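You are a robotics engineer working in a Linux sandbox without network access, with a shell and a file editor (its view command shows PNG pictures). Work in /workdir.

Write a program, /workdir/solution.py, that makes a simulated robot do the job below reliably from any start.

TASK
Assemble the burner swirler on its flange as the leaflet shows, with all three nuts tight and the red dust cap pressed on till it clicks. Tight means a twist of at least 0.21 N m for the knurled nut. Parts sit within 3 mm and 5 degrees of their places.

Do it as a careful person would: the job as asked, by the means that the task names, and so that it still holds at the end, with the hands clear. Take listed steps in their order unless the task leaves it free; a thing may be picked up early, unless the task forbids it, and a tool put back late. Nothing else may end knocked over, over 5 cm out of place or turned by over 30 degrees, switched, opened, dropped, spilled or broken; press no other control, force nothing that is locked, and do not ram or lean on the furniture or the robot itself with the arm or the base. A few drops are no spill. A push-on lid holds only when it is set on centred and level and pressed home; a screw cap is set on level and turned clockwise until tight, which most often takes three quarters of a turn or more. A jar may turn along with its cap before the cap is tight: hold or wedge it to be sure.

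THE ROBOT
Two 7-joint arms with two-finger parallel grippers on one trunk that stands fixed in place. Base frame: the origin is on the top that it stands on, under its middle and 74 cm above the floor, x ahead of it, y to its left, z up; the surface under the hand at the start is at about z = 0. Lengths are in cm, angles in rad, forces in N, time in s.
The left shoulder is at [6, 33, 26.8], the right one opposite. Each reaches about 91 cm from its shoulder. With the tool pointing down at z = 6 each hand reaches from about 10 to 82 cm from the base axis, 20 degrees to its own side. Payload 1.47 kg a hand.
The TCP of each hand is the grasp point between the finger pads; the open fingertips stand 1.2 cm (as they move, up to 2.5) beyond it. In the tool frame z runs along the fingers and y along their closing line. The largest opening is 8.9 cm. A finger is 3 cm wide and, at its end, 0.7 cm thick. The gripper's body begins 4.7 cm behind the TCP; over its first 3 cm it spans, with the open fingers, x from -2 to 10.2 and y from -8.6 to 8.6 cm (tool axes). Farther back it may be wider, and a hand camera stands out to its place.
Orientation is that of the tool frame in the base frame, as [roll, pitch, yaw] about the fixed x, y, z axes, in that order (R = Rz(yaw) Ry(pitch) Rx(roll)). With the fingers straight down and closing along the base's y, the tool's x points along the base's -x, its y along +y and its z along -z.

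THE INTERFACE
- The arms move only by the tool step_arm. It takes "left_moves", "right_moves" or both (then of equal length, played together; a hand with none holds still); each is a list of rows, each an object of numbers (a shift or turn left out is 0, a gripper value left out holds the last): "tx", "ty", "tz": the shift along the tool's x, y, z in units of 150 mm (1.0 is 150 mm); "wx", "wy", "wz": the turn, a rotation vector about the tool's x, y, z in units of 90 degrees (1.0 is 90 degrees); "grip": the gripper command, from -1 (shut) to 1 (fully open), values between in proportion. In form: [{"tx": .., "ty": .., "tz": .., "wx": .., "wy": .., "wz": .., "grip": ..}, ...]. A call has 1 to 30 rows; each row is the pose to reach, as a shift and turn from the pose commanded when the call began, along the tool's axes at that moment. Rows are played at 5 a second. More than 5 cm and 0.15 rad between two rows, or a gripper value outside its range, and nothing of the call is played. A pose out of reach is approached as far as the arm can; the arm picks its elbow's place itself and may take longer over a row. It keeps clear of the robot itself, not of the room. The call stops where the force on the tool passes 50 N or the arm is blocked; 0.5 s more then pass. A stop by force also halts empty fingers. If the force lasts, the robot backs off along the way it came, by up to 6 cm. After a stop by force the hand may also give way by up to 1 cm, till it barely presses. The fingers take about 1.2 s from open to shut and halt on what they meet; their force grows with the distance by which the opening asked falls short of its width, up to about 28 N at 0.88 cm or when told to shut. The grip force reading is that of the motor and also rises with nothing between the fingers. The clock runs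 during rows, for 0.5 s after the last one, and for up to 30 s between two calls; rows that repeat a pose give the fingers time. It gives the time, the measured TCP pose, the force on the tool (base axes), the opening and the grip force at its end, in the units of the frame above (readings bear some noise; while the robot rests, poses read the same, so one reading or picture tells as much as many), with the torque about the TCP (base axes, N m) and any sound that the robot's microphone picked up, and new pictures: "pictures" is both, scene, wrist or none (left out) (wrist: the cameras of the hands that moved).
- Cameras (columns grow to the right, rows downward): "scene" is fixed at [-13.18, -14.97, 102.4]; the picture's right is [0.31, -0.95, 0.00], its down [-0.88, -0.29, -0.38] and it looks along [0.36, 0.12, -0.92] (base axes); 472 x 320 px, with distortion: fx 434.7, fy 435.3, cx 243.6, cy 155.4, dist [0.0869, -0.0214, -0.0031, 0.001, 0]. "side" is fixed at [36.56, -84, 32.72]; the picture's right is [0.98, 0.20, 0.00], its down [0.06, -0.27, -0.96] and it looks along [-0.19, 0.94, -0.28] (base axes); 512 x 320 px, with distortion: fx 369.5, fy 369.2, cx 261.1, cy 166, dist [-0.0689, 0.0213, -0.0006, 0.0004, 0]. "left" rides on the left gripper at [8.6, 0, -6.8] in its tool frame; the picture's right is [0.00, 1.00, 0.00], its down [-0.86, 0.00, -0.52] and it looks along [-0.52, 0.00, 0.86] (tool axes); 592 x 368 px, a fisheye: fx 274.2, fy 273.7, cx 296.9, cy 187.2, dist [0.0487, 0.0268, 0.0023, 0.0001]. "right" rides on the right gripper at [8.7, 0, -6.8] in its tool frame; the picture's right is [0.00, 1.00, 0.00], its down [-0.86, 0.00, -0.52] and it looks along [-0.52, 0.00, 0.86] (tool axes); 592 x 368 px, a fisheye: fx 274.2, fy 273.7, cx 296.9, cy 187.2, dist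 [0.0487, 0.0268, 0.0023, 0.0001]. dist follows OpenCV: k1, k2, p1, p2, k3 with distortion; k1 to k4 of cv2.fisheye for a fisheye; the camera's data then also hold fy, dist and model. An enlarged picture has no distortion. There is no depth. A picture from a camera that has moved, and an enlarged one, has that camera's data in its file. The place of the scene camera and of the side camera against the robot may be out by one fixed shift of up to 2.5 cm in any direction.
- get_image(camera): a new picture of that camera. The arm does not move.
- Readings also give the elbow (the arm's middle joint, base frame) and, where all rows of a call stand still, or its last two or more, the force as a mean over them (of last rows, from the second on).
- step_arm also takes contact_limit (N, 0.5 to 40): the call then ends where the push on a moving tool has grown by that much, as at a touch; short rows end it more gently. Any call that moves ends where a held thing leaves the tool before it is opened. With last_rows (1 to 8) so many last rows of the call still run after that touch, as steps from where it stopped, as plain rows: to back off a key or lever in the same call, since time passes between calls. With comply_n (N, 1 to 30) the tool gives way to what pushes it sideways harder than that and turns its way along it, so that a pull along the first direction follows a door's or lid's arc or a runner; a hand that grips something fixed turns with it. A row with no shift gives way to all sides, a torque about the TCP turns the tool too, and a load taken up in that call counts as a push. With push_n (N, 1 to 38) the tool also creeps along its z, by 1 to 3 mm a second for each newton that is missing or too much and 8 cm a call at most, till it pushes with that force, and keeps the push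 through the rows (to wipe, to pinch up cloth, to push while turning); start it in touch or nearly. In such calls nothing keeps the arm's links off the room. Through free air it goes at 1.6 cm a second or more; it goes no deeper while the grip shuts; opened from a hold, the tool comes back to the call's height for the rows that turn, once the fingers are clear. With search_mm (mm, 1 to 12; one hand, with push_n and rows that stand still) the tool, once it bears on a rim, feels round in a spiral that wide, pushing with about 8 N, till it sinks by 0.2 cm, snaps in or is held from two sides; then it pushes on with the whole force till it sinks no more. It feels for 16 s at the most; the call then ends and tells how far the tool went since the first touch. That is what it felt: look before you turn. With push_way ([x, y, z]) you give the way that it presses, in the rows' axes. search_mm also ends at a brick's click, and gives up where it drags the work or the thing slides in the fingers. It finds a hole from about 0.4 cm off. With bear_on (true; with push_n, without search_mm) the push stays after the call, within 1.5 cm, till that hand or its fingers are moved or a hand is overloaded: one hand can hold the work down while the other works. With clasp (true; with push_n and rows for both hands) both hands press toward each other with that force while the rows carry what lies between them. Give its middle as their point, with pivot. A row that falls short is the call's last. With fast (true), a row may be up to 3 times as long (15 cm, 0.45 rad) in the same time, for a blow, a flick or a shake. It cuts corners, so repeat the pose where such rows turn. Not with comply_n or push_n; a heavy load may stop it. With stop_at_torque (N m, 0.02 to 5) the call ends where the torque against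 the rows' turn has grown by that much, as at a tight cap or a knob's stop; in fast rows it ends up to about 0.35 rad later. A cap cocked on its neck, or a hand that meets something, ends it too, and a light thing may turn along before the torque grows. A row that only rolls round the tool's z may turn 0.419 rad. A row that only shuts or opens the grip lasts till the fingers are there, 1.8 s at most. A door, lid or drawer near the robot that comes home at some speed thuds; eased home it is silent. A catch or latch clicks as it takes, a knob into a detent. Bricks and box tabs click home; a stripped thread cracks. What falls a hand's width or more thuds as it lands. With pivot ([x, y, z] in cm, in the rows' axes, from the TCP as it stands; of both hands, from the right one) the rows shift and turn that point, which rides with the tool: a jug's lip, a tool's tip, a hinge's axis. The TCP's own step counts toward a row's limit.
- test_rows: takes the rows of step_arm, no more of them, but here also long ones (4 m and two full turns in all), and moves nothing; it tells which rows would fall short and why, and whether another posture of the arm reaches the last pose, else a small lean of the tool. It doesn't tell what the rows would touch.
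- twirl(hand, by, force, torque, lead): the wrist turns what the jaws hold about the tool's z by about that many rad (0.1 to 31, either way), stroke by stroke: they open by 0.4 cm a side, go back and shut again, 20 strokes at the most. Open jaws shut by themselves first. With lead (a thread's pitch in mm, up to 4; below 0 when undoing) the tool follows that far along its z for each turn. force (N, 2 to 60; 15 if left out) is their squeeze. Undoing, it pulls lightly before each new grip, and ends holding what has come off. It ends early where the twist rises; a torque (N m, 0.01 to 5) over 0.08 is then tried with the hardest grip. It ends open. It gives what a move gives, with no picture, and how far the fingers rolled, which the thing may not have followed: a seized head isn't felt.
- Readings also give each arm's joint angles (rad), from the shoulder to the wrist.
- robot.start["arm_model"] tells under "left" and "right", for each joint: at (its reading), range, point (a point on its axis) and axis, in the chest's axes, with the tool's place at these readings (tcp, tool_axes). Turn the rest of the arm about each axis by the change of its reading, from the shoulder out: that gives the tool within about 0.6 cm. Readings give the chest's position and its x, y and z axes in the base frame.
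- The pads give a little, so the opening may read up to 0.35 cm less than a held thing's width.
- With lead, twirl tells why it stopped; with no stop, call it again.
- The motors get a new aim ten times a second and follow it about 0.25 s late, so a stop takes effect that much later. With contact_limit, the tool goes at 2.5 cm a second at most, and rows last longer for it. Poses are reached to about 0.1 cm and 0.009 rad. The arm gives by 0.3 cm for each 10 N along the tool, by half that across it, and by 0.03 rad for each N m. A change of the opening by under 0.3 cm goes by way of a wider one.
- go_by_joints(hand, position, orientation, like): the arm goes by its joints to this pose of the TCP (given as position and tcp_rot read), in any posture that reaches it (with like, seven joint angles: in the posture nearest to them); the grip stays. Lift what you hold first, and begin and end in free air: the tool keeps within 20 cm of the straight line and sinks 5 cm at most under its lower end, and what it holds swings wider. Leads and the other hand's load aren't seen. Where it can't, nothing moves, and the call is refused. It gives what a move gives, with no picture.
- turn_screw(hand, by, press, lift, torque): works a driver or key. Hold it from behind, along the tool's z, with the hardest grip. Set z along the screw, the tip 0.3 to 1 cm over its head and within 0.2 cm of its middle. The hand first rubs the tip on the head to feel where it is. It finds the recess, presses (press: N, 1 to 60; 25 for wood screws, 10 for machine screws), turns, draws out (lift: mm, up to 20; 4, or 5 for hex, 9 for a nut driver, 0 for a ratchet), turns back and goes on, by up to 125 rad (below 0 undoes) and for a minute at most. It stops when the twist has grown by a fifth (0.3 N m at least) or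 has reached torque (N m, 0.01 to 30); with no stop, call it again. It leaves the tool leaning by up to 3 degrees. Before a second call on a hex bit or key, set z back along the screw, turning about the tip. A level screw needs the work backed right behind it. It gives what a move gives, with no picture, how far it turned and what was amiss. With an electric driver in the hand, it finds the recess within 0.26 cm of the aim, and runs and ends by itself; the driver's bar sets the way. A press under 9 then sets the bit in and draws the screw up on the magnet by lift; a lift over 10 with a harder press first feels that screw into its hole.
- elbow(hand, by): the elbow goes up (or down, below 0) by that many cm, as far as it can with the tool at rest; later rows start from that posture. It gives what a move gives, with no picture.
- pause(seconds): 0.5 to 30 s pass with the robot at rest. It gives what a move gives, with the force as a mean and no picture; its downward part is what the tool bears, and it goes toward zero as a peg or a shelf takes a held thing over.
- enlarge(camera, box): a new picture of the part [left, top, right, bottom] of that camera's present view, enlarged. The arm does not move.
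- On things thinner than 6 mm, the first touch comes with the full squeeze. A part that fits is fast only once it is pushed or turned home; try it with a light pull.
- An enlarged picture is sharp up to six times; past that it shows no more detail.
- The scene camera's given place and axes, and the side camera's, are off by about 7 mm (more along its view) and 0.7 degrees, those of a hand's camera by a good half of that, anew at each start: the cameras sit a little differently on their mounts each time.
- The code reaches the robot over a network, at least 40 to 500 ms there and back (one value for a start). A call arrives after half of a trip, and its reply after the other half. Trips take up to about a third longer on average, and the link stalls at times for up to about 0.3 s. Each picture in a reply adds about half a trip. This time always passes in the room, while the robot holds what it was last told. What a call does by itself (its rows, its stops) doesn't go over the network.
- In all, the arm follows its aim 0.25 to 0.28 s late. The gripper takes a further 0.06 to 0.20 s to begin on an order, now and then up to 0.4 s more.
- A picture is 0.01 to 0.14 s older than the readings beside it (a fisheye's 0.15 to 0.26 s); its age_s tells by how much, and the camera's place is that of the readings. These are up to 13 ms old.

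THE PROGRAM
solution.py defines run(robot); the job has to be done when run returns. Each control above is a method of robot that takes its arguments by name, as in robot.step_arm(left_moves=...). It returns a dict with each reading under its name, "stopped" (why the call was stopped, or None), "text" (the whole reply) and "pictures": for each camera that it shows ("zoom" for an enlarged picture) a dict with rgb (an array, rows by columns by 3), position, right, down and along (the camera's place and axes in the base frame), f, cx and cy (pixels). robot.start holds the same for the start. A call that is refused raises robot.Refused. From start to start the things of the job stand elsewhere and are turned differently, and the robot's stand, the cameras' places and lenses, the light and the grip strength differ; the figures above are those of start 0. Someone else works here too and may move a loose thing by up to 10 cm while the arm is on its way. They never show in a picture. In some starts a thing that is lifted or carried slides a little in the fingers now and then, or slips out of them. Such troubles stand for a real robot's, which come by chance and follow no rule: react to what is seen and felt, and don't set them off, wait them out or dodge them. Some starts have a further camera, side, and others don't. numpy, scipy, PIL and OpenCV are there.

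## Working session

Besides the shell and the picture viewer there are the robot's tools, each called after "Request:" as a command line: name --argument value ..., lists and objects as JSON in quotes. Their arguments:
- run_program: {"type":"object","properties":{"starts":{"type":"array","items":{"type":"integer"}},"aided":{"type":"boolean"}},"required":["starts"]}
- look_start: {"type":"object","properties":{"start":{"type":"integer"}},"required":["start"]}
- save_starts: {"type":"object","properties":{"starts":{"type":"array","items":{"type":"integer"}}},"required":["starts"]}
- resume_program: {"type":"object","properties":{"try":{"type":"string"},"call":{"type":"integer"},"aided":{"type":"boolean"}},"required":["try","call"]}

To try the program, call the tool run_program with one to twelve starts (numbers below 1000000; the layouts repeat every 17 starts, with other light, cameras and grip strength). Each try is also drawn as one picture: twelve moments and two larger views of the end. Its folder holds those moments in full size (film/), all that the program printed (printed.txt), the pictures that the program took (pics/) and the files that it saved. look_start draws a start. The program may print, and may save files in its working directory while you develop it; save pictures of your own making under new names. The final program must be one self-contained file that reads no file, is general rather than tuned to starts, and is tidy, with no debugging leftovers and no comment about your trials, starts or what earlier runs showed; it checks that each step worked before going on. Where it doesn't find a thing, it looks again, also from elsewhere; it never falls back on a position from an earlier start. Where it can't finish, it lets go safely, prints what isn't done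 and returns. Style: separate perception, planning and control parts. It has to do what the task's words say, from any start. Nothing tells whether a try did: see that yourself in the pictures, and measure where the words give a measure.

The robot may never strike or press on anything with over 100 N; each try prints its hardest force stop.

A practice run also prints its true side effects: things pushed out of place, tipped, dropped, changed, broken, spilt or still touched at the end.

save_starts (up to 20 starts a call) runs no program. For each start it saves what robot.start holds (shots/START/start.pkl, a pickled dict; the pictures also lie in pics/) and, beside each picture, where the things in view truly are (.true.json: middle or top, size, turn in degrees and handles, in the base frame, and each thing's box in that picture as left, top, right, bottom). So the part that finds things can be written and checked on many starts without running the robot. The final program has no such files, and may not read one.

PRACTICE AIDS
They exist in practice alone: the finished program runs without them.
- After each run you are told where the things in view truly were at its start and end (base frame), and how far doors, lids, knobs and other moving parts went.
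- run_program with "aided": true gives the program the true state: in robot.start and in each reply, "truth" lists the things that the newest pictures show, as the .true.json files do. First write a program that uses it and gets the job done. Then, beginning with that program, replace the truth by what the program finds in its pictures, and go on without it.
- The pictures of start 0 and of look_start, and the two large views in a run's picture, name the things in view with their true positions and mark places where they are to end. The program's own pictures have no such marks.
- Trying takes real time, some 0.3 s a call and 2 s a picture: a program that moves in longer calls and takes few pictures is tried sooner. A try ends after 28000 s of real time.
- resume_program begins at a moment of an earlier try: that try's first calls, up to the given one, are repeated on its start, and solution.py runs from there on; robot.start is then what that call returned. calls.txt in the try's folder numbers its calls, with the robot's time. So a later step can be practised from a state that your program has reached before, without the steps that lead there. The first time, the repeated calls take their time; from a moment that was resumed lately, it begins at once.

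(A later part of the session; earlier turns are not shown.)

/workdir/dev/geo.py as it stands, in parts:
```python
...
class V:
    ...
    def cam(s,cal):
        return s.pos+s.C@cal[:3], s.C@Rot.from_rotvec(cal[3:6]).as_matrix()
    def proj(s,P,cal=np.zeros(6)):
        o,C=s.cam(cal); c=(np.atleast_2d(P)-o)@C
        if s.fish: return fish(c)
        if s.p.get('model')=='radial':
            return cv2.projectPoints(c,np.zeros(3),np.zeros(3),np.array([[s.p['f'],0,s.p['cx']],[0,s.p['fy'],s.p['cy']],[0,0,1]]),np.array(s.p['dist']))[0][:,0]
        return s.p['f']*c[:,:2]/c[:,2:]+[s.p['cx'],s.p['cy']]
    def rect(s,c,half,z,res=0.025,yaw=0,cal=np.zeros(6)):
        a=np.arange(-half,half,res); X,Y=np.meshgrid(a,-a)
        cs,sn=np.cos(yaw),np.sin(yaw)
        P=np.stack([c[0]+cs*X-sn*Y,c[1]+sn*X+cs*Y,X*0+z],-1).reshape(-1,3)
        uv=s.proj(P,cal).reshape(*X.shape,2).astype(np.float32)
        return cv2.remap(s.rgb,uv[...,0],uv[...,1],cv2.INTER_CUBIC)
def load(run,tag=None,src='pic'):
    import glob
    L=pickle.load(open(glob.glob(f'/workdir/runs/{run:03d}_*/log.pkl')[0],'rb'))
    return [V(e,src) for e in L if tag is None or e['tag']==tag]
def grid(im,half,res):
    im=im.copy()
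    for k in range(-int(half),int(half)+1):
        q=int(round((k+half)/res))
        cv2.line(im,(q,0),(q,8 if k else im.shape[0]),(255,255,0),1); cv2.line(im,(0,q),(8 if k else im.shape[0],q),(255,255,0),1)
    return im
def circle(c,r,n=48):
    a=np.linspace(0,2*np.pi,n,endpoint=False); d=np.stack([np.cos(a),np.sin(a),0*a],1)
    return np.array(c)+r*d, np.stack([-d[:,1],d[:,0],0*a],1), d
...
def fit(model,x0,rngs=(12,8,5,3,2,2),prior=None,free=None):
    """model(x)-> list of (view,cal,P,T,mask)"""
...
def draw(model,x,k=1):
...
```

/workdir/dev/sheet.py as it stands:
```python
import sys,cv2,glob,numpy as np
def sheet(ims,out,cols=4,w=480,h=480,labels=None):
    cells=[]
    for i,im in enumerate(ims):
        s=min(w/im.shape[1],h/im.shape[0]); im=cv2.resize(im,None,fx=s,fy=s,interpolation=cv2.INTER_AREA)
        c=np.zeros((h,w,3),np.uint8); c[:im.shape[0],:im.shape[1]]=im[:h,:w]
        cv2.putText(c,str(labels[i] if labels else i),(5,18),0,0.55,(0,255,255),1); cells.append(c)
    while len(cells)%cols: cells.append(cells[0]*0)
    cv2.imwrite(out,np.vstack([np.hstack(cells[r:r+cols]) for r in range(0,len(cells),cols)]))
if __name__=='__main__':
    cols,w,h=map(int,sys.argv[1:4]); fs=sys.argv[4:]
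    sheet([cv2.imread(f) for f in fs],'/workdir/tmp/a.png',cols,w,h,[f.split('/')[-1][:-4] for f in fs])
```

Request:
run_program --starts '[15]'

```text
start 15: the program ran to its end; ended at 42 s after 107 calls; force stops 0; side effects: none; picture: runs/006_start15/film.png
truly, at the start (base frame, cm): burner flange middle [35.2, 16.3, 3.5], turned -74.0 degrees; swirl vane middle [40.3, 47.0, 3.2], turned -16.0 degrees; swirl vane middle [39.3, 43.5, 3.2], turned -16.0 degrees; swirl vane middle [38.3, 40.1, 3.2], turned -16.0 degrees; swirl vane middle [37.4, 36.6, 3.2], turned -16.0 degrees; swirl vane middle [36.4, 33.1, 3.2], turned -16.0 degrees; swirl vane middle [34.6, 46.7, 3.2], turned -16.0 degrees; swirl vane middle [33.6, 43.3, 3.2], turned -16.0 degrees; swirl vane middle [32.7, 39.8, 3.2], turned -16.0 degrees; swirl vane middle [31.7, 36.3, 3.2], turned -16.0 degrees; hub cone middle [23.2, 52.8, 1.6], turned 40.0 degrees; fuel nozzle middle [40.4, 59.6, 1.6], turned 179.0 degrees; outlet cover middle [19.1, -7.4, 2.0], turned 97.0 degrees; copper seal ring middle [32.1, 59.2, 0.5], turned -84.0 degrees; knurled nut middle [16.6, 11.8, 0.8], turned -52.0 degrees; knurled nut middle [47.1, -20.3, 0.8], turned 122.0 degrees
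truly, at the end (base frame, cm): burner flange middle [35.2, 16.3, 3.5], turned -74.0 degrees; swirl vane middle [40.3, 47.0, 3.2], turned -16.0 degrees; swirl vane middle [39.3, 43.5, 3.2], turned -16.0 degrees; swirl vane middle [38.3, 40.1, 3.2], turned -16.0 degrees; swirl vane middle [37.4, 36.6, 3.2], turned -16.0 degrees; swirl vane middle [36.4, 33.1, 3.2], turned -16.0 degrees; swirl vane middle [34.6, 46.7, 3.2], turned -16.0 degrees; swirl vane middle [33.6, 43.3, 3.2], turned -16.0 degrees; swirl vane middle [32.7, 39.8, 3.2], turned -16.0 degrees; swirl vane middle [31.7, 36.3, 3.2], turned -16.0 degrees; hub cone middle [23.2, 52.8, 1.6], turned 40.0 degrees; fuel nozzle middle [40.4, 59.6, 1.6], turned 179.0 degrees; outlet cover middle [19.1, -7.4, 2.0], turned 97.0 degrees; copper seal ring middle [32.1, 59.2, 0.5], turned -84.0 degrees; knurled nut middle [16.6, 11.8, 0.8], turned -52.0 degrees; knurled nut middle [47.1, -20.3, 0.8], turned 122.0 degrees
d; no clear posture reaches the last pose from here)
F 11 45 left hand would fall short: row 1 (row 1: the arm would meet the robot's body; short by 12.5 cm and 0.716 rad; no clear posture reaches the last pose from here)
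F 11 90 left hand would fall short: row 1 (row 1: the arm would meet the robot's body; short by 12.4 cm and 0.122 rad; no clear posture reaches the last pose from here)
F 11 135 left hand would fall short: row 1 (row 1: the arm would meet the robot's body; short by 9.8 cm and 0.349 rad; no clear posture reaches the last pose from here)
F 12 45 left hand would fall short: row 1 (row 1: the arm would meet the robot's body; short by 12.0 cm and 0.681 rad; no clear posture reaches the last pose from here)
F 12 90 left hand would fall short: row 1 (row 1: the arm would meet the robot's body; short by 11.9 cm and 0.122 rad; no clear posture reaches the last pose from here)
F 12 135 left hand would fall short: row 1 (row 1: the arm would meet the robot's body; short by 9.5 cm and 0.349 rad; no clear posture reaches the last pose from here)
F 13 45 left hand would fall short: row 1 (row 1: the arm would meet the robot's body; short by 11.5 cm and 0.663 rad; another posture of the arm reaches the last pose)
F 13 90 left hand would fall short: row 1 (row 1: the arm would meet the robot's body; short by 11.3 cm and 0.122 rad; no clear posture reaches the last pose from here)
F 13 135 left hand would fall short: row 1 (row 1: joint 2, 4 at its end (1 is at the shoulder); short by 6.0 cm and 0.227 rad; no clear posture reaches the last pose from here; it does with the tool turned by [-0.192, 0.192, 0.0] rad about the base axes)
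F 15 45 left hand would fall short: row 1 (row 1: joint 2, 4 at its end (1 is at the shoulder); short by 3.9 cm and 0.227 rad; another posture of the arm reaches the last pose)
F 15 90 left hand would fall short: row 1 (row 1: the arm would meet the robot's body; short by 9.6 cm and 0.105 rad; no clear posture reaches the last pose from here; it does with the tool turned by [0.0, 0.262, 0.0] rad about the base axes)
F 15 135 left hand would fall short: row 1 (row 1: joint 2, 4, 7 at its end (1 is at the shoulder); short by 4.1 cm and 0.157 rad; another posture of the arm reaches the last pose)
F 17 45 every row is in reach
F 17 90 every row is in reach
F 17 135 left hand would fall short: row 1 (row 1: joint 4, 7 at its end (1 is at the shoulder); short by 2.1 cm and 0.087 rad; another posture of the arm reaches the last pose)
```

```bash
cd /workdir; sed -e 's/ hand would fall short: row 1 (row 1://; s/the arm would meet the robot.s body/BODY/; s/no clear posture reaches the last pose from here/NONE/; s/every row is in reach/OK/' runs/006_start15/printed.txt | grep -v -E "force|moment|opening|^right_" | cut -c1-260
```

```text
L 9 0 left joint 2, 4 at its end (1 is at the shoulder); short by 10.8 cm and 0.716 rad; NONE; it does with the tool turned by [0.0, 0.524, 0.0] rad about the base axes)
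L 9 90 left BODY; short by 12.3 cm and 0.401 rad; NONE)
L 11 0 left joint 2, 4 at its end (1 is at the shoulder); short by 9.6 cm and 0.646 rad; NONE; it does with the tool turned by [0.0, 0.262, 0.0] rad about the base axes)
L 11 90 left BODY; short by 11.3 cm and 0.384 rad; NONE)
L 13 0 left joint 2, 4 at its end (1 is at the shoulder); short by 7.8 cm and 0.541 rad; another posture of the arm reaches the last pose)
L 13 90 left BODY; short by 10.0 cm and 0.332 rad; NONE)
L 15 0 left joint 2, 4 at its end (1 is at the shoulder); short by 5.2 cm and 0.349 rad; another posture of the arm reaches the last pose)
L 15 90 left BODY; short by 6.8 cm and 0.227 rad; NONE; it does with the tool turned by [0.0, 0.262, 0.0] rad about the base axes)
L 17 0 OK
L 17 90 OK
L 19 0 OK
L 19 90 OK
L 21 0 OK
L 21 90 OK
Lt 9 -15 left BODY; short by 5.3 cm and 0.349 rad; NONE; it does with the tool turned by [-0.175, 0.192, 0.052] rad about the base axes)
Lt 11 -15 OK
Lt 13 -15 OK
Lt 9 -25 OK
Lt 11 -25 OK
Lt 13 -25 OK
Lt 9 -35 OK
Lt 11 -35 OK
Lt 13 -35 OK
left (-7.3, -4, 2.7) 0 left BODY; short by 55.3 cm and 2.042 rad; NONE; it does with the tool turned by [0.192, -0.192, 0.0] rad about the base axes)
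left (-7.3, -4, 2.7) 90 left BODY; short by 58.0 cm and 1.082 rad; NONE)
left (-7.3, -4, 2.7) 180 left BODY; short by 57.0 cm and 0.0 rad; NONE; it does with the tool turned by [0.192, 0.192, 0.0] rad about the base axes)
left (-7.3, -4, 2.7) -90 left BODY; short by 57.3 cm and 1.065 rad; NONE)
right (-7.3, -4, 2.7) 0 right BODY; short by 16.6 cm and 0.855 rad; NONE; it does with the tool turned by [0.262, 0.0, 0.0] rad about the base axes)
right (-7.3, -4, 2.7) 90 right BODY; short by 12.6 cm and 0.332 rad; NONE)
right (-7.3, -4, 2.7) 180 right BODY; short by 13.5 cm and 0.0 rad; NONE; it does with the tool turned by [0.192, 0.192, 0.0] rad about the base axes)
right (-7.3, -4, 2.7) -90 right BODY; short by 17.4 cm and 0.454 rad; NONE)
left (-8.3, 3.1, 2.7) 0 left BODY; short by 48.5 cm and 1.937 rad; NONE; it does with the tool turned by [-0.192, -0.192, 0.0] rad about the base axes)
left (-8.3, 3.1, 2.7) 90 left BODY; short by 52.4 cm and 1.047 rad; NONE)
left (-8.3, 3.1, 2.7) 180 left BODY; short by 51.0 cm and 0.0 rad; NONE; it does with the tool turned by [-0.262, 0.0, 0.0] rad about the base axes)
left (-8.3, 3.1, 2.7) -90 left BODY; short by 51.2 cm and 1.012 rad; NONE)
right (-8.3, 3.1, 2.7) 0 right BODY; short by 15.0 cm and 0.75 rad; NONE; it does with the tool turned by [-0.192, -0.192, 0.0] rad about the base axes)
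right (-8.3, 3.1, 2.7) 90 right BODY; short by 18.0 cm and 0.471 rad; NONE)
right (-8.3, 3.1, 2.7) 180 right BODY; short by 20.8 cm and 0.0 rad; NONE; it does with the tool turned by [-0.262, 0.0, 0.0] rad about the base axes)
right (-8.3, 3.1, 2.7) -90 right BODY; short by 17.1 cm and 0.436 rad; NONE)
left (5.7, -9.9, 2.7) 0 left BODY; short by 58.3 cm and 2.129 rad; another posture of the arm reaches the last pose)
left (5.7, -9.9, 2.7) 90 left BODY; short by 57.3 cm and 1.047 rad; another posture of the arm reaches the last pose)
left (5.7, -9.9, 2.7) 180 left BODY; short by 56.1 cm and 0.0 rad; another posture of the arm reaches the last pose)
left (5.7, -9.9, 2.7) -90 left BODY; short by 58.7 cm and 1.065 rad; another posture of the arm reaches the last pose)
right (5.7, -9.9, 2.7) 0 OK
right (5.7, -9.9, 2.7) 90 OK
right (5.7, -9.9, 2.7) 180 OK
right (5.7, -9.9, 2.7) -90 OK
left (15, -31.4, 2.7) 0 left BODY; short by 69.3 cm and 2.077 rad; NONE)
left (15, -31.4, 2.7) 90 left BODY; short by 69.0 cm and 1.03 rad; NONE)
left (15, -31.4, 2.7) 180 left BODY; short by 73.1 cm and 0.0 rad; NONE)
left (15, -31.4, 2.7) -90 left BODY; short by 75.2 cm and 1.117 rad; NONE)
right (15, -31.4, 2.7) 0 right joint 2, 4 at its end (1 is at the shoulder); short by 8.7 cm and 0.524 rad; NONE)
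right (15, -31.4, 2.7) 90 right joint 2, 4 at its end (1 is at the shoulder); short by 8.7 cm and 0.262 rad; NONE)
right (15, -31.4, 2.7) 180 right joint 2, 4 at its end (1 is at the shoulder); short by 8.7 cm and 0.0 rad; NONE)
right (15, -31.4, 2.7) -90 right joint 2, 4, 7 at its end (1 is at the shoulder); short by 9.8 cm and 0.297 rad; NONE)
left (9.8, 24.9, 2.7) 0 left BODY; short by 21.5 cm and 1.239 rad; NONE)
left (9.8, 24.9, 2.7) 90 left BODY; short by 24.1 cm and 0.698 rad; NONE)
left (9.8, 24.9, 2.7) 180 left BODY; short by 22.0 cm and 0.0 rad; NONE)
left (9.8, 24.9, 2.7) -90 left BODY; short by 27.0 cm and 0.785 rad; NONE)
right (9.8, 24.9, 2.7) 0 right the arm would meet the other arm; short by 11.2 cm and 0.663 rad; NONE)
right (9.8, 24.9, 2.7) 90 right the arm would meet the other arm; short by 10.8 cm and 0.314 rad; NONE)
right (9.8, 24.9, 2.7) 180 right the arm would meet the other arm; short by 10.8 cm and 0.0 rad; NONE)
right (9.8, 24.9, 2.7) -90 right the arm would meet the other arm; short by 10.8 cm and 0.314 rad; NONE)
left (1.7, 23.7, 2.7) 0 left BODY; short by 27.1 cm and 1.466 rad; NONE)
left (1.7, 23.7, 2.7) 90 left BODY; short by 26.7 cm and 0.716 rad; NONE)
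left (1.7, 23.7, 2.7) 180 left BODY; short by 29.1 cm and 0.0 rad; NONE)
left (1.7, 23.7, 2.7) -90 left BODY; short by 31.4 cm and 0.855 rad; NONE; it does with the tool turned by [0.0, -0.524, 0.0] rad about the base axes)
right (1.7, 23.7, 2.7) 0 right the arm would meet the other arm; short by 15.1 cm and 0.82 rad; NONE)
right (1.7, 23.7, 2.7) 90 right the arm would meet the other arm; short by 15.4 cm and 0.401 rad; NONE)
right (1.7, 23.7, 2.7) 180 right the arm would meet the other arm; short by 15.3 cm and 0.0 rad; NONE)
right (1.7, 23.7, 2.7) -90 right the arm would meet the other arm; short by 15.3 cm and 0.419 rad; NONE; it does with the tool turned by [0.0, -0.524, 0.0] rad about the base axes)
left (1.6, -18.8, 2.7) 0 left BODY; short by 67.6 cm and 2.234 rad; NONE; it does with the tool turned by [-0.192, -0.192, 0.0] rad about the base axes)
left (1.6, -18.8, 2.7) 90 left BODY; short by 66.6 cm and 1.082 rad; NONE; it does with the tool turned by [0.0, -0.262, 0.0] rad about the base axes)
left (1.6, -18.8, 2.7) 180 left BODY; short by 65.2 cm and 0.0 rad; NONE; it does with the tool turned by [-0.262, 0.0, 0.0] rad about the base axes)
left (1.6, -18.8, 2.7) -90 left BODY; short by 67.8 cm and 1.117 rad; NONE; it does with the tool turned by [-0.367, -0.367, 0.0] rad about the base axes)
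right (1.6, -18.8, 2.7) 0 right joint 2, 4 at its end (1 is at the shoulder); short by 6.9 cm and 0.384 rad; NONE; it does with the tool turned by [-0.192, -0.192, 0.0] rad about the base axes)
right (1.6, -18.8, 2.7) 90 right joint 2, 4 at its end (1 is at the shoulder); short by 6.8 cm and 0.192 rad; another posture of the arm reaches the last pose)
right (1.6, -18.8, 2.7) 180 right joint 2, 4 at its end (1 is at the shoulder); short by 6.8 cm and 0.0 rad; NONE; it does with the tool turned by [-0.262, 0.0, 0.0] rad about the base axes)
right (1.6, -18.8, 2.7) -90 right BODY; short by 8.8 cm and 0.262 rad; NONE; it does with the tool turned by [-0.367, -0.367, 0.0] rad about the base axes)
like [-0.375 -0.52  -0.005  2.461 -0.003  1.201 -0.379]
clock: 20.8
left_position: [35.99, 44.99, 24.95]
left_tcp_rot: [3.14, 0.002, 0.002]
left_joint angles: [-0.342, -0.518, -0.033, 2.461, -0.017, 1.203, -0.363]
left_elbow: [-3.52, 29.82, 54.54]
like [ 0.54  -0.296  0.     2.584  0.     0.853  2.111]
clock: 24.4
left_position: [36.03, 14.99, 14.94]
left_tcp_rot: [-3.14, 0.0, 1.572]
left_joint angles: [0.515, -0.291, 0.024, 2.581, 0.01, 0.855, 2.105]
left_elbow: [2.9, 34.67, 56.45]
ri
like [ 0.54  -0.295  0.     2.584 -0.     0.853 -2.427]
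clock: 30.4
left_position: [36.01, 14.98, 15.04]
left_tcp_rot: [-3.142, 0.0, -2.965]
left_joint angles: [0.576, -0.297, -0.035, 2.583, -0.014, 0.853, -2.414]
left_elbow: [3.3, 35.07, 56.5]
r
like [-0.001 -0.838 -0.     2.792 -0.     1.187 -0.001]
clock: 34.1
left_position: [29.99, 33.07, 20.0]
left_tcp_rot: [3.138, -0.002, 0.004]
left_joint angles: [-0.005, -0.841, 0.0, 2.794, 0.003, 1.187, -0.003]
left_elbow: [-12.37, 33.09, 50.04]
like None
clock: 37.0
left_position: [22.03, 33.03, 19.95]
left_tcp_rot: [3.14, -0.003, 1.745]
left_joint angles: [0.0, -1.272, 0.003, 2.946, 0.0, 1.468, 1.745]
left_elbow: [-20.68, 32.99, 40.43]
r
F 9 45 left BODY; short by 13.5 cm and 0.733 rad; NONE)
F 9 90 left BODY; short by 13.6 cm and 0.122 rad; NONE)
F 9 135 left BODY; short by 12.5 cm and 0.436 rad; NONE)
F 10 45 left BODY; short by 13.1 cm and 0.733 rad; NONE)
F 10 90 left BODY; short by 12.9 cm and 0.14 rad; NONE)
F 10 135 left BODY; short by 11.6 cm and 0.419 rad; NONE)
F 11 45 left BODY; short by 12.5 cm and 0.716 rad; NONE)
F 11 90 left BODY; short by 12.4 cm and 0.122 rad; NONE)
F 11 135 left BODY; short by 9.8 cm and 0.349 rad; NONE)
F 12 45 left BODY; short by 12.0 cm and 0.681 rad; NONE)
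F 12 90 left BODY; short by 11.9 cm and 0.122 rad; NONE)
F 12 135 left BODY; short by 9.5 cm and 0.349 rad; NONE)
F 13 45 left BODY; short by 11.5 cm and 0.663 rad; another posture of the arm reaches the last pose)
F 13 90 left BODY; short by 11.3 cm and 0.122 rad; NONE)
F 13 135 left joint 2, 4 at its end (1 is at the shoulder); short by 6.0 cm and 0.227 rad; NONE; it does with the tool turned by [-0.192, 0.192, 0.0] rad about the base axes)
F 15 45 left joint 2, 4 at its end (1 is at the shoulder); short by 3.9 cm and 0.227 rad; another posture of the arm reaches the last pose)
F 15 90 left BODY; short by 9.6 cm and 0.105 rad; NONE; it does with the tool turned by [0.0, 0.262, 0.0] rad about the base axes)
F 15 135 left joint 2, 4, 7 at its end (1 is at the shoulder); short by 4.1 cm and 0.157 rad; another posture of the arm reaches the last pose)
F 17 45 OK
F 17 90 OK
F 17 135 left joint 4, 7 at its end (1 is at the shoulder); short by 2.1 cm and 0.087 rad; another posture of the arm reaches the last pose)
```

```bash
cd /workdir
cat >> dev/geo.py <<'EOF'
def inside(prof,P):
    r=np.hypot(P[...,0],P[...,1]); z=P[...,2]; ins=np.zeros(r.shape,bool)
    for (r0,z0),(r1,z1) in zip(prof,np.roll(prof,-1,0)):
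        if z0!=z1: ins^=((z0>z)!=(z1>z))&(r<r0+(z-z0)*(r1-r0)/(z1-z0))
    return ins
def rev_edges(prof,which,cam,n=48,sil=()):
    """prof: closed ccw polygon in (r,z); circles at vertices `which`, outlines of faces `sil`"""
    prof=np.array(prof,float); Ps=[];Ts=[]
    for i in which:
        P,T,D=circle([0,0,prof[i,1]],prof[i,0],n); Ps.append(P);Ts.append(T)
    az=np.arctan2(cam[1],cam[0]); d=np.hypot(cam[0],cam[1])
    for i in sil:
        (r0,z0),(r1,z1)=prof[i],prof[(i+1)%len(prof)]
        c=np.clip((r0+(cam[2]-z0)*(r1-r0)/(z1-z0))/d,-1,1); t=np.linspace(.1,.9,8)[:,None]
        for sg in (1,-1):
            a=az+sg*np.arccos(c); A=np.array([r0*np.cos(a),r0*np.sin(a),z0]);B=np.array([r1*np.cos(a),r1*np.sin(a),z1])
            Ps.append(A+t*(B-A)); Ts.append(np.tile((B-A)/np.linalg.norm(B-A),(8,1)))
    P=np.vstack(Ps);T=np.vstack(Ts)
    u=cam-P; u/=np.linalg.norm(u,axis=1,keepdims=True)
    Q=P[:,None]+u[:,None]*np.array([.03,.08,.15,.3,.5,.75,1,1.3,1.6,2,2.5,3,3.5,4,5,6])[None,:,None]
    return P,T,~inside(prof,Q).any(1)
CAL15={'left':np.array([-0.002,-0.507,0.103,0.003,0.004,0.002]),'right':np.array([-0.515,0.294,0.036,0.005,-0.003,0.009])}
EOF
cat > tmp/t.py <<'EOF'
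import sys; sys.path.insert(0,'dev')
from geo import *
from sheet import sheet
res={}
for src in ('pic','tcp'):
    vs=load(4,'flange',src)+load(5,'flange',src)+load(3,'flange',src)[0:3:2]
    def model(x):
        out=[]
        for v in vs:
            cal=x[:6] if v.h=='left' else x[6:12]
            c=np.array([x[12],x[13],0]); 
            P,T,D=circle(c+[0,0,x[16]],x[15],120); far=((P-v.pos)[:,:2]*D[:,:2]).sum(1)>1
            Ps=[P];Ts=[T];M=[far]
            P,T,D=circle(c+[0,0,x[18]],x[17],32); Ps.append(P);Ts.append(T);M.append(np.ones(32,bool))
            for k in range(3):
                a=x[14]+np.pi/2+k*2*np.pi/3
                P,T,D=circle(c+[x[19]*np.cos(a),x[19]*np.sin(a),x[21]],x[20],24); Ps.append(P);Ts.append(T);M.append(np.ones(24,bool))
            out.append((v,cal,np.vstack(Ps),np.vstack(Ts),np.concatenate(M)))
        return out
    x0=list(CAL15['left'])+list(CAL15['right'])+[35.2,16.3,np.radians(-74.4),9.3,1,0.65,2,8,0.3,7.0]
    pr=lambda z:np.r_[z[[0,1,2,6,7,8]]/0.4,z[[3,4,5,9,10,11]]/0.007]
    x,r=fit(model,x0,(8,5,3,2,2),pr)
    print(src,x[:6],x[6:12],x[12:14],np.degrees(x[14]),x[15:]); print([round(float(np.median(abs(q))),2) for q in r]); res[src]=x
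pickle.dump(res,open('tmp/cal15.pkl','wb'))
x=res['tcp']; CAL={'left':x[:6],'right':x[6:12]}
ims=[]
def part(tag,c,mk,d0,which,sil,runs=(3,5)):
    vs=sum((load(r,tag,'tcp') for r in runs),[])
    def model(x):
        out=[]
        for v in vs:
            o=np.array([x[0],x[1],0]); P,T,m=rev_edges(mk(x[2:]),which,v.cam(CAL[v.h])[0]-o,48,sil)
            out.append((v,CAL[v.h],P+o,T,m))
        return out
    pr=lambda z:(z[2:]-d0)/0.1
    x,r=fit(model,np.r_[c,d0],(20,12,8),pr,[0,1]); x,r=fit(model,x,(10,8,5,4,3,3),pr)
    print(tag,x,[round(float(np.median(abs(q))),2) for q in r])
    ims.extend([i[96:496,96:496] if tag!='ring' else i for i in draw(model,x)[:4]])
part('nozzle',[40.4,59.6],lambda d:[(0,0),(d[0],0),(d[0],d[1]),(1,d[1]),(d[2],d[3]),(d[4],d[5]),(d[6],d[7]),(0,d[7])],np.array([.7,1.05,1,2.2,.87,2.3,.25,3.2]),[1,3,4,6],[1,3,5])
part('cone',[23.2,52.8],lambda d:[(.72,0),(d[0],0),(d[0],d[1]),(d[2],d[3]),(d[4],d[3]),(d[5],d[6])],np.array([1.7,1.6,1.3,3.2,.82,.72,3.1]),[1,2,3,4,5],[1,2])
part('ring',[32.1,59.2],lambda d:[(d[0],0),(d[1],0),(d[1],d[2]),(d[3],d[2]),(d[0],d[4])],np.array([2.15,2.8,.9,2.25,.8]),[0,1,2,3,4],[])
part('nut',[47.1,-20.3],lambda d:[(d[0],0),(d[1],0),(d[1],d[2]),(d[3],d[2]),(d[3],d[4]),(d[0],d[4])],np.array([.45,.95,.5,1.37,1.6]),[1,3,4,5],[3])
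sheet(ims,'tmp/a.png',4,440,440)
EOF
python3 tmp/t.py
```

```text
pic [ 0.05  -0.502 -0.268  0.003  0.003  0.003] [-0.582  0.498 -0.443  0.008 -0.     0.009] [35.227 16.258] -74.40849389991729 [9.369 1.117 0.657 2.103 8.078 0.299 7.171]
[0.38, 0.17, 0.29, 1.21, 0.33, 0.9, 0.72, 0.84, 1.1, 0.22, 0.24, 0.31, 0.99, 0.22, 1.2]
tcp [ 0.029 -0.505  0.295  0.003  0.004  0.003] [-0.5    0.287  0.225  0.005 -0.003  0.01 ] [35.209 16.26 ] -74.47183448416091 [9.226 0.949 0.646 1.958 7.928 0.293 6.954]
[0.23, 0.24, 0.58, 0.39, 0.33, 0.26, 0.24, 0.48, 0.25, 0.27, 0.4, 0.73, 0.49, 0.59, 0.36]
nozzle [ 40.372  59.631   0.644   1.246   0.968   2.332  33.247 -23.457   0.136   3.187] [1.44, 0.67, 1.04, 0.9, 1.43]
cone [23.217 52.795  1.691  1.643  1.288  3.046  0.777  0.722  2.941] [0.32, 1.37, 1.51, 2.08, 1.55]
ring [32.094 59.238  2.227  2.757  0.863  2.32   0.76 ] [0.65, 1.39, 1.05, 0.42]
nut [ 47.08  -20.324   0.459   0.843   0.533   1.348   1.571] [1.35, 0.95, 0.69]
```

View /workdir/tmp/a.png

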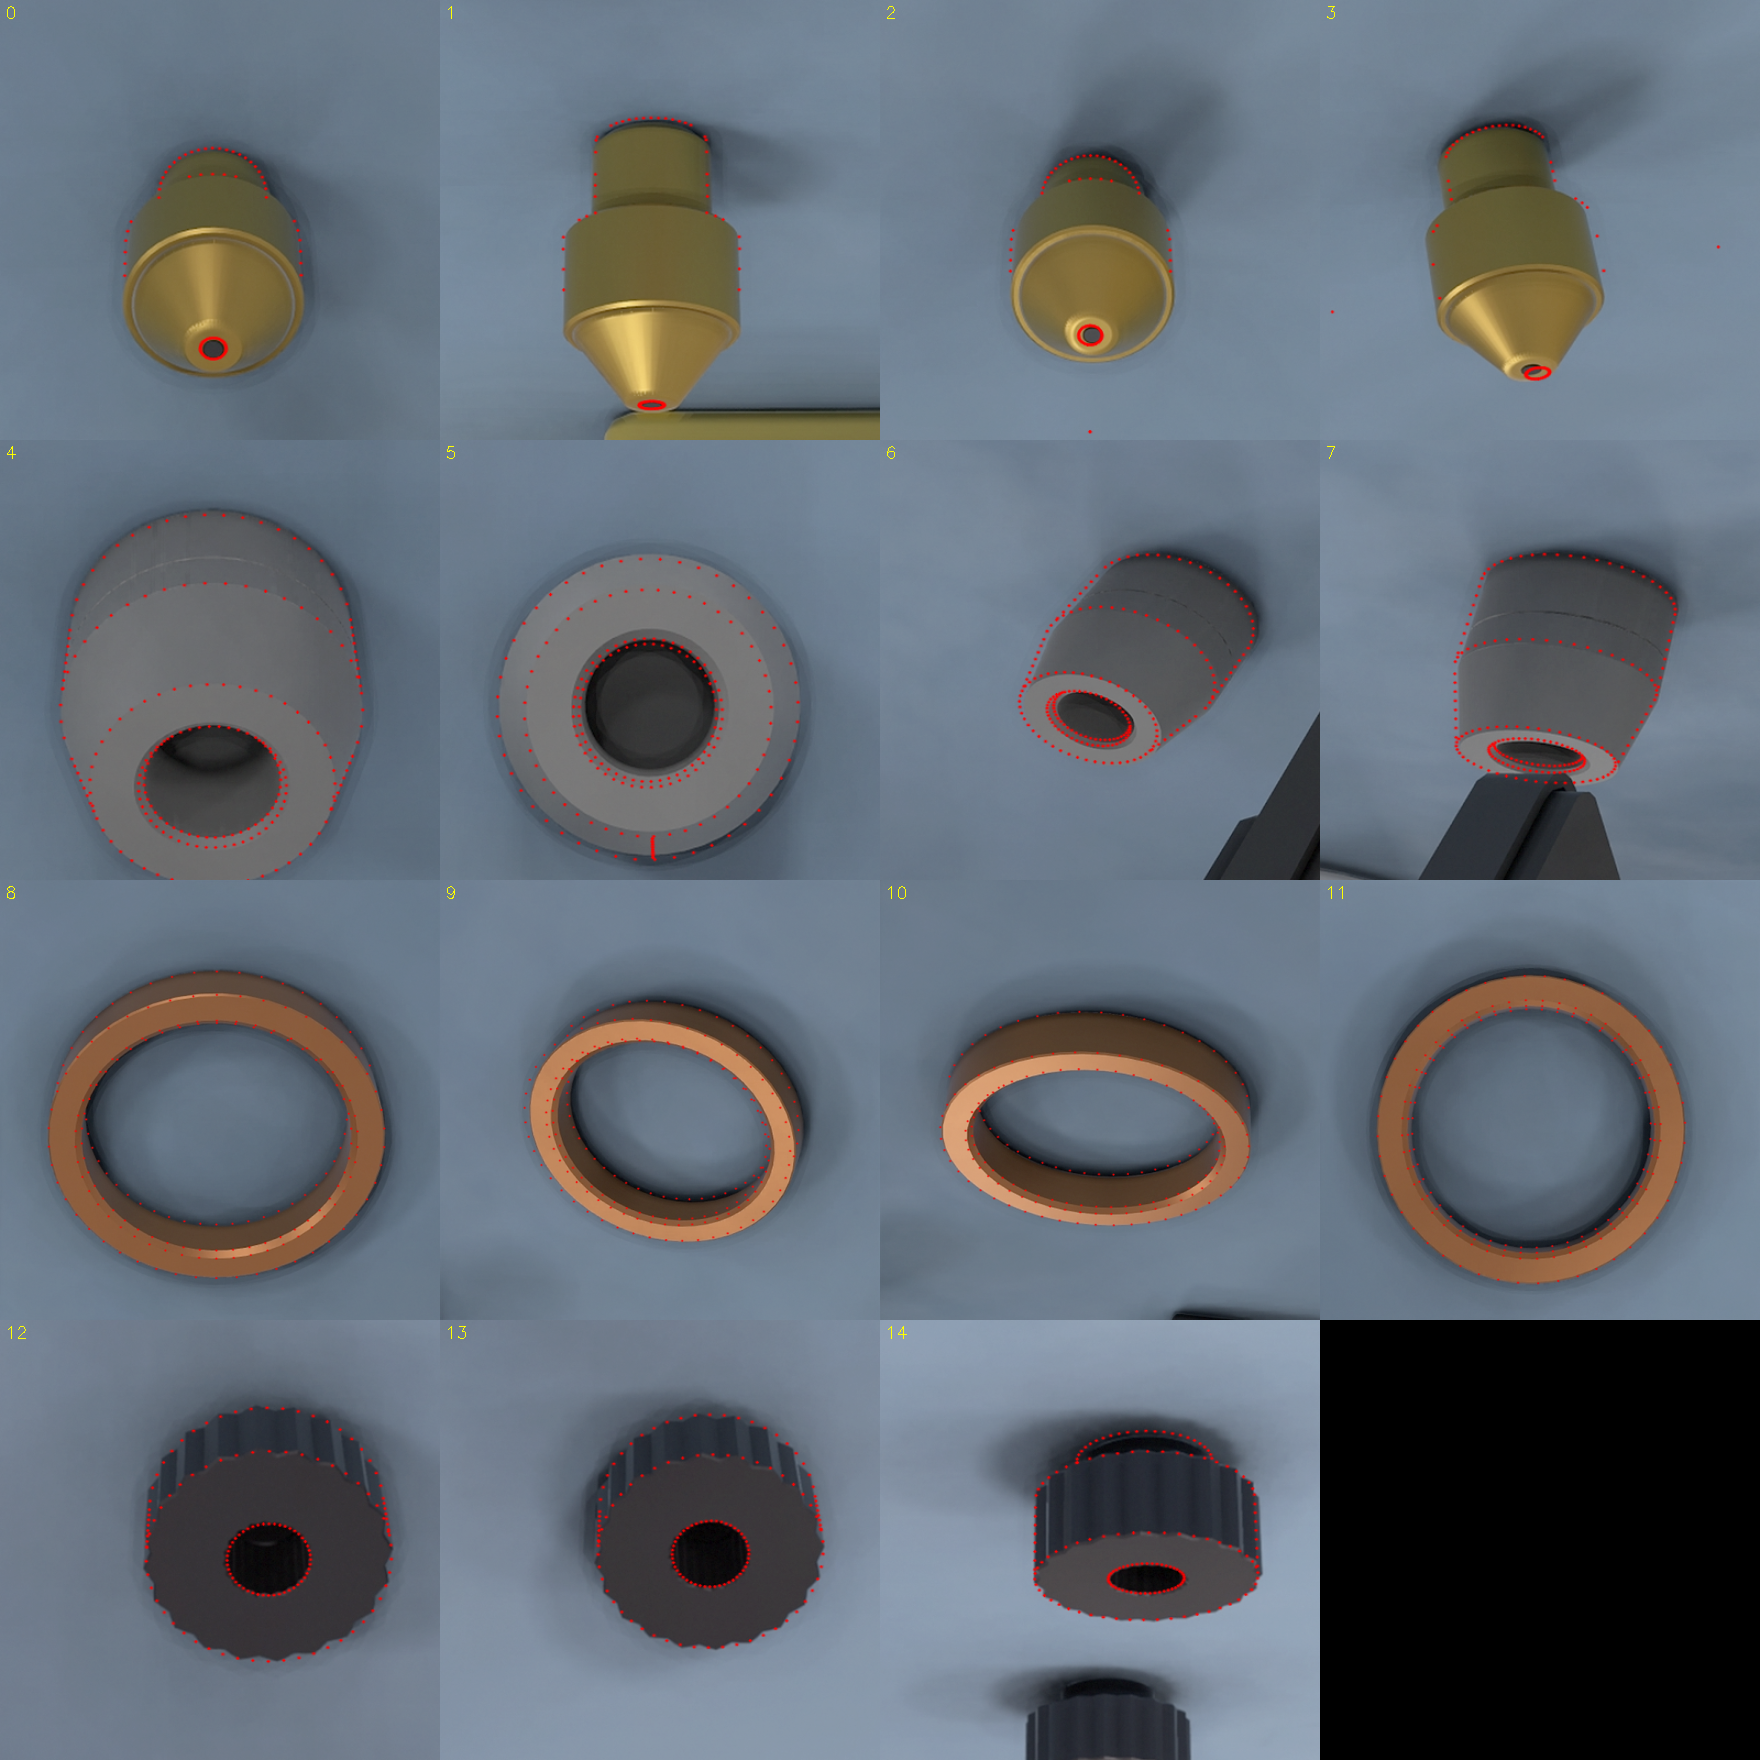

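```bash
cd /workdir
cat > tmp/t.py <<'EOF'
import sys; sys.path.insert(0,'dev')
from geo import *
from sheet import sheet
CAL=CAL15
vs=load(4,'cover','tcp')
def model(x):
    out=[]
    for j,v in enumerate(vs):
        c=np.array([x[0]+x[13+2*j],x[1]+x[14+2*j],0]); cam=v.cam(CAL[v.h])[0]
        P,T,D=circle(c+[0,0,x[4]],x[3],120); far=((P-cam)[:,:2]*D[:,:2]).sum(1)>1
        Ps=[P];Ts=[T];M=[far]
        for r in (x[5],x[6]):
            P,T,D=circle(c+[0,0,x[7]],r,48); Ps.append(P);Ts.append(T);M.append(np.ones(48,bool))
        for k in range(3):
            a=x[2]+np.pi/2+k*2*np.pi/3; d=np.array([np.cos(a),np.sin(a),0])
            P,T,D=circle(c+x[8]*d+[0,0,x[11]],x[9],32); Ps.append(P);Ts.append(T);M.append(D@d>-.6)
            P,T,D=circle(c+x[8]*d+[0,0,x[11]],x[10],20); Ps.append(P);Ts.append(T);M.append(np.ones(20,bool))
        P,T,D=circle(c+[0,0,x[4]],x[12],48); Ps.append(P);Ts.append(T);M.append(((P-cam)[:,:2]*D[:,:2]).sum(1)<-3)
        out.append((v,CAL[v.h],np.vstack(Ps),np.vstack(Ts),np.concatenate(M)))
    return out
x0=np.array([19.1,-7.4,np.radians(97),6.9,.4,2.05,1.8,4,8,1.3,.48,.6,2.15]+[0]*8)
pr=lambda z:np.r_[z[13:]/0.01,(z[3:13]-x0[3:13])/.2]
x,r=fit(model,x0,(25,18,12,8,5,3,2),pr)
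print('cover',x,np.degrees(x[2]),[round(float(np.median(abs(q))),2) for q in r])
ims=draw(model,x)[1:]
v=load(5,'slots','tcp')[0]
a=np.radians(-74.45+20); 
for k in (2,6):
    b=a+k*np.radians(40); c=np.array([35.21,16.26])+5.2*np.array([np.cos(b),np.sin(b)])
    im=load(3,'flange','tcp')[0].rect(c,2.5,1.6,0.0085,b+np.radians(40),CAL['left']); ims.append(grid(np.clip(im*2.,0,255).astype(np.uint8),2.5,.0085)[:,:,::-1])
v=load(5,'rack','tcp')[2]
im=v.rect([36.1,40.7],10,0.9,20/592,np.radians(-16),CAL['left']); ims.append(grid(np.clip(im*2.,0,255).astype(np.uint8),10,20/592)[:,:,::-1])
def plane(v,o,e1,e2,half,res):
    a=np.arange(-half,half,res); X,Y=np.meshgrid(a,-a); P=o+X[...,None]*e1+Y[...,None]*e2
    uv=v.proj(P.reshape(-1,3),CAL[v.h]).reshape(*X.shape,2).astype(np.float32)
    im=cv2.remap(v.rgb,uv[...,0],uv[...,1],cv2.INTER_CUBIC); im=(255*(im/255.)**.55).astype(np.uint8)
    return grid(im,half,res)[:,:,::-1]
H=load(5,'hand','tcp')
for j,off,half in ((0,1.5,14),(4,-1.0,7),(6,-1.5,7)):
    v=H[j]; p=np.array(v.e['last']['left_position']); R=Rot.from_euler('xyz',v.e['last']['left_tcp_rot']).as_matrix()
    if j==4: ims.append(plane(v,p+R[:,1]*1.0,R[:,0],-R[:,2],half,2*half/592))
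    else: ims.append(plane(v,p+R[:,0]*off-R[:,2]*(10 if j==0 else 0),R[:,1],-R[:,2],half,2*half/592))
sheet(ims,'tmp/a.png',3,592,592)
EOF
python3 tmp/t.py
```

```text
cover [20.198 -7.265  1.685  7.08   0.395  1.787  1.787  3.937  8.003  1.287  0.479  0.599  2.192  0.     0.07   0.001 -0.003 -0.001  0.001 -0.076  0.014] 96.56098514625118 [0.13, 0.16, 0.12, 0.22]
```

View /workdir/tmp/a.png

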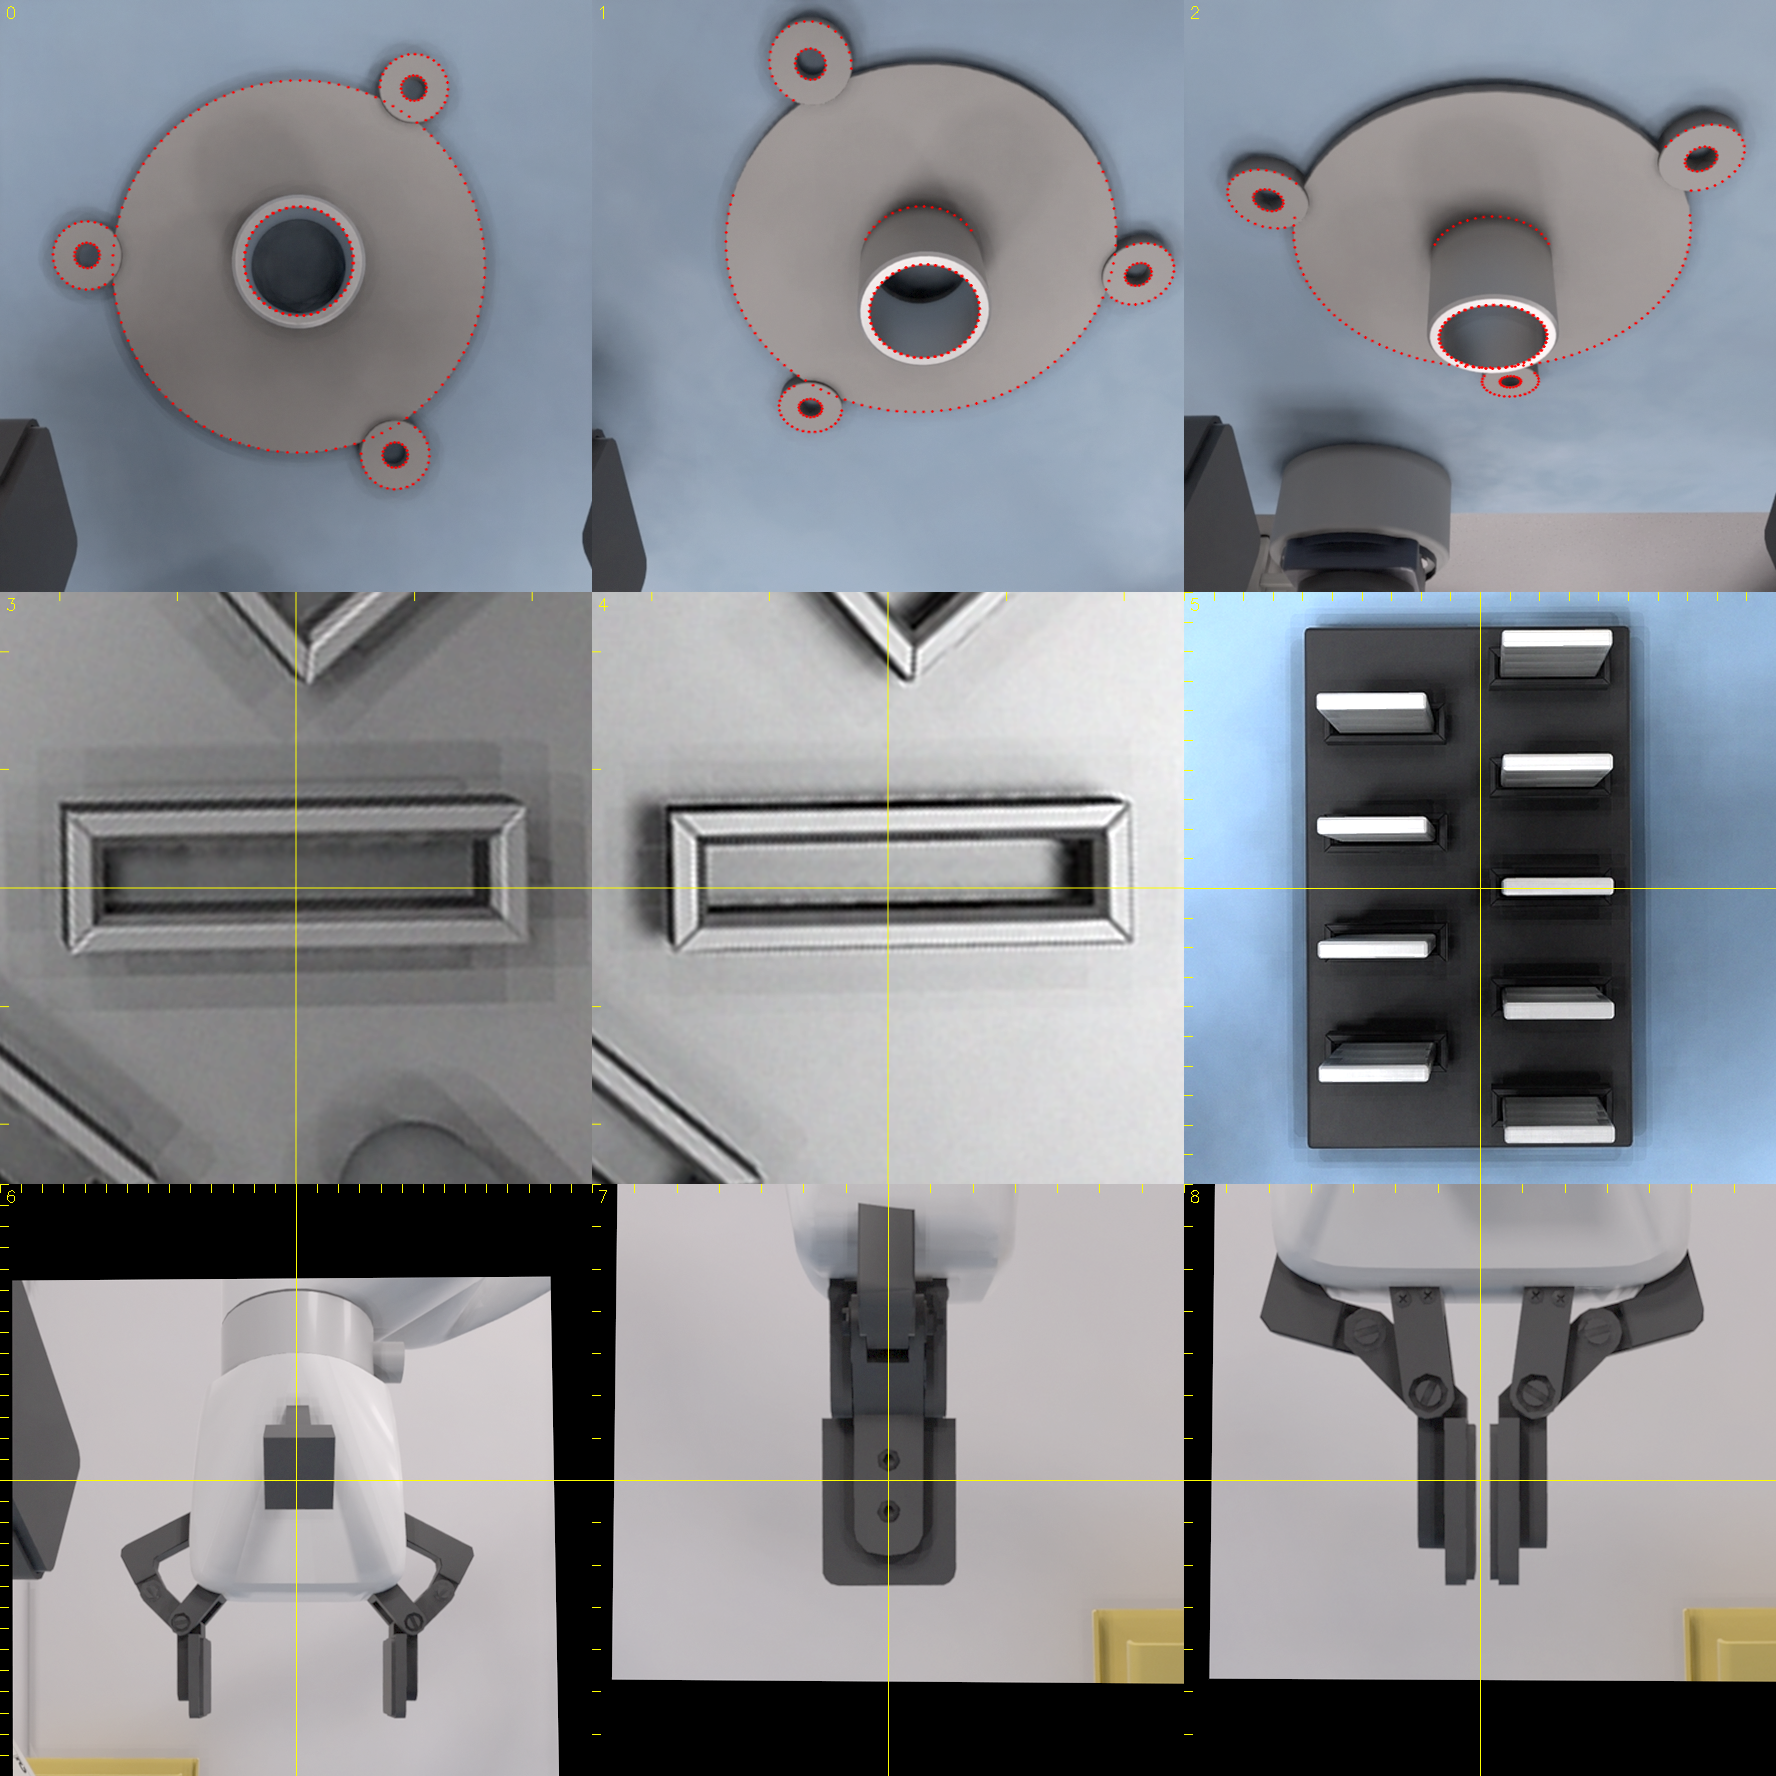

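```bash
cd /workdir
cat > tmp/t.py <<'EOF'
import sys; sys.path.insert(0,'dev')
from geo import *
v=load(5,'wide','tcp')[0]
for c,z,red in (((44,-30),1.6,0),((47,-20),1.6,0),((47,-11.5),1.6,0),((38,-32),1.6,1)):
    im=v.rect(c,6,z,0.02,0,CAL15['right']).astype(int)
    m=(im[...,0]>im[...,2]*1.5) if red else (im.sum(2)<150)
    ys,xs=np.nonzero(m)
    if len(xs): print(c,c[0]-6+0.02*np.array([xs.min(),xs.max()]),c[1]+6-0.02*np.array([ys.min(),ys.max()]))
EOF
python3 tmp/t.py
```

```text
(44, -30) [38.   49.98] [-27.98 -35.98]
(47, -20) [45.86 48.54] [-14.   -22.22]
(47, -11.5) [46.34 48.96] [-10.52 -14.06]
(38, -32) [32.42 38.26] [-26.7 -31.8]
```

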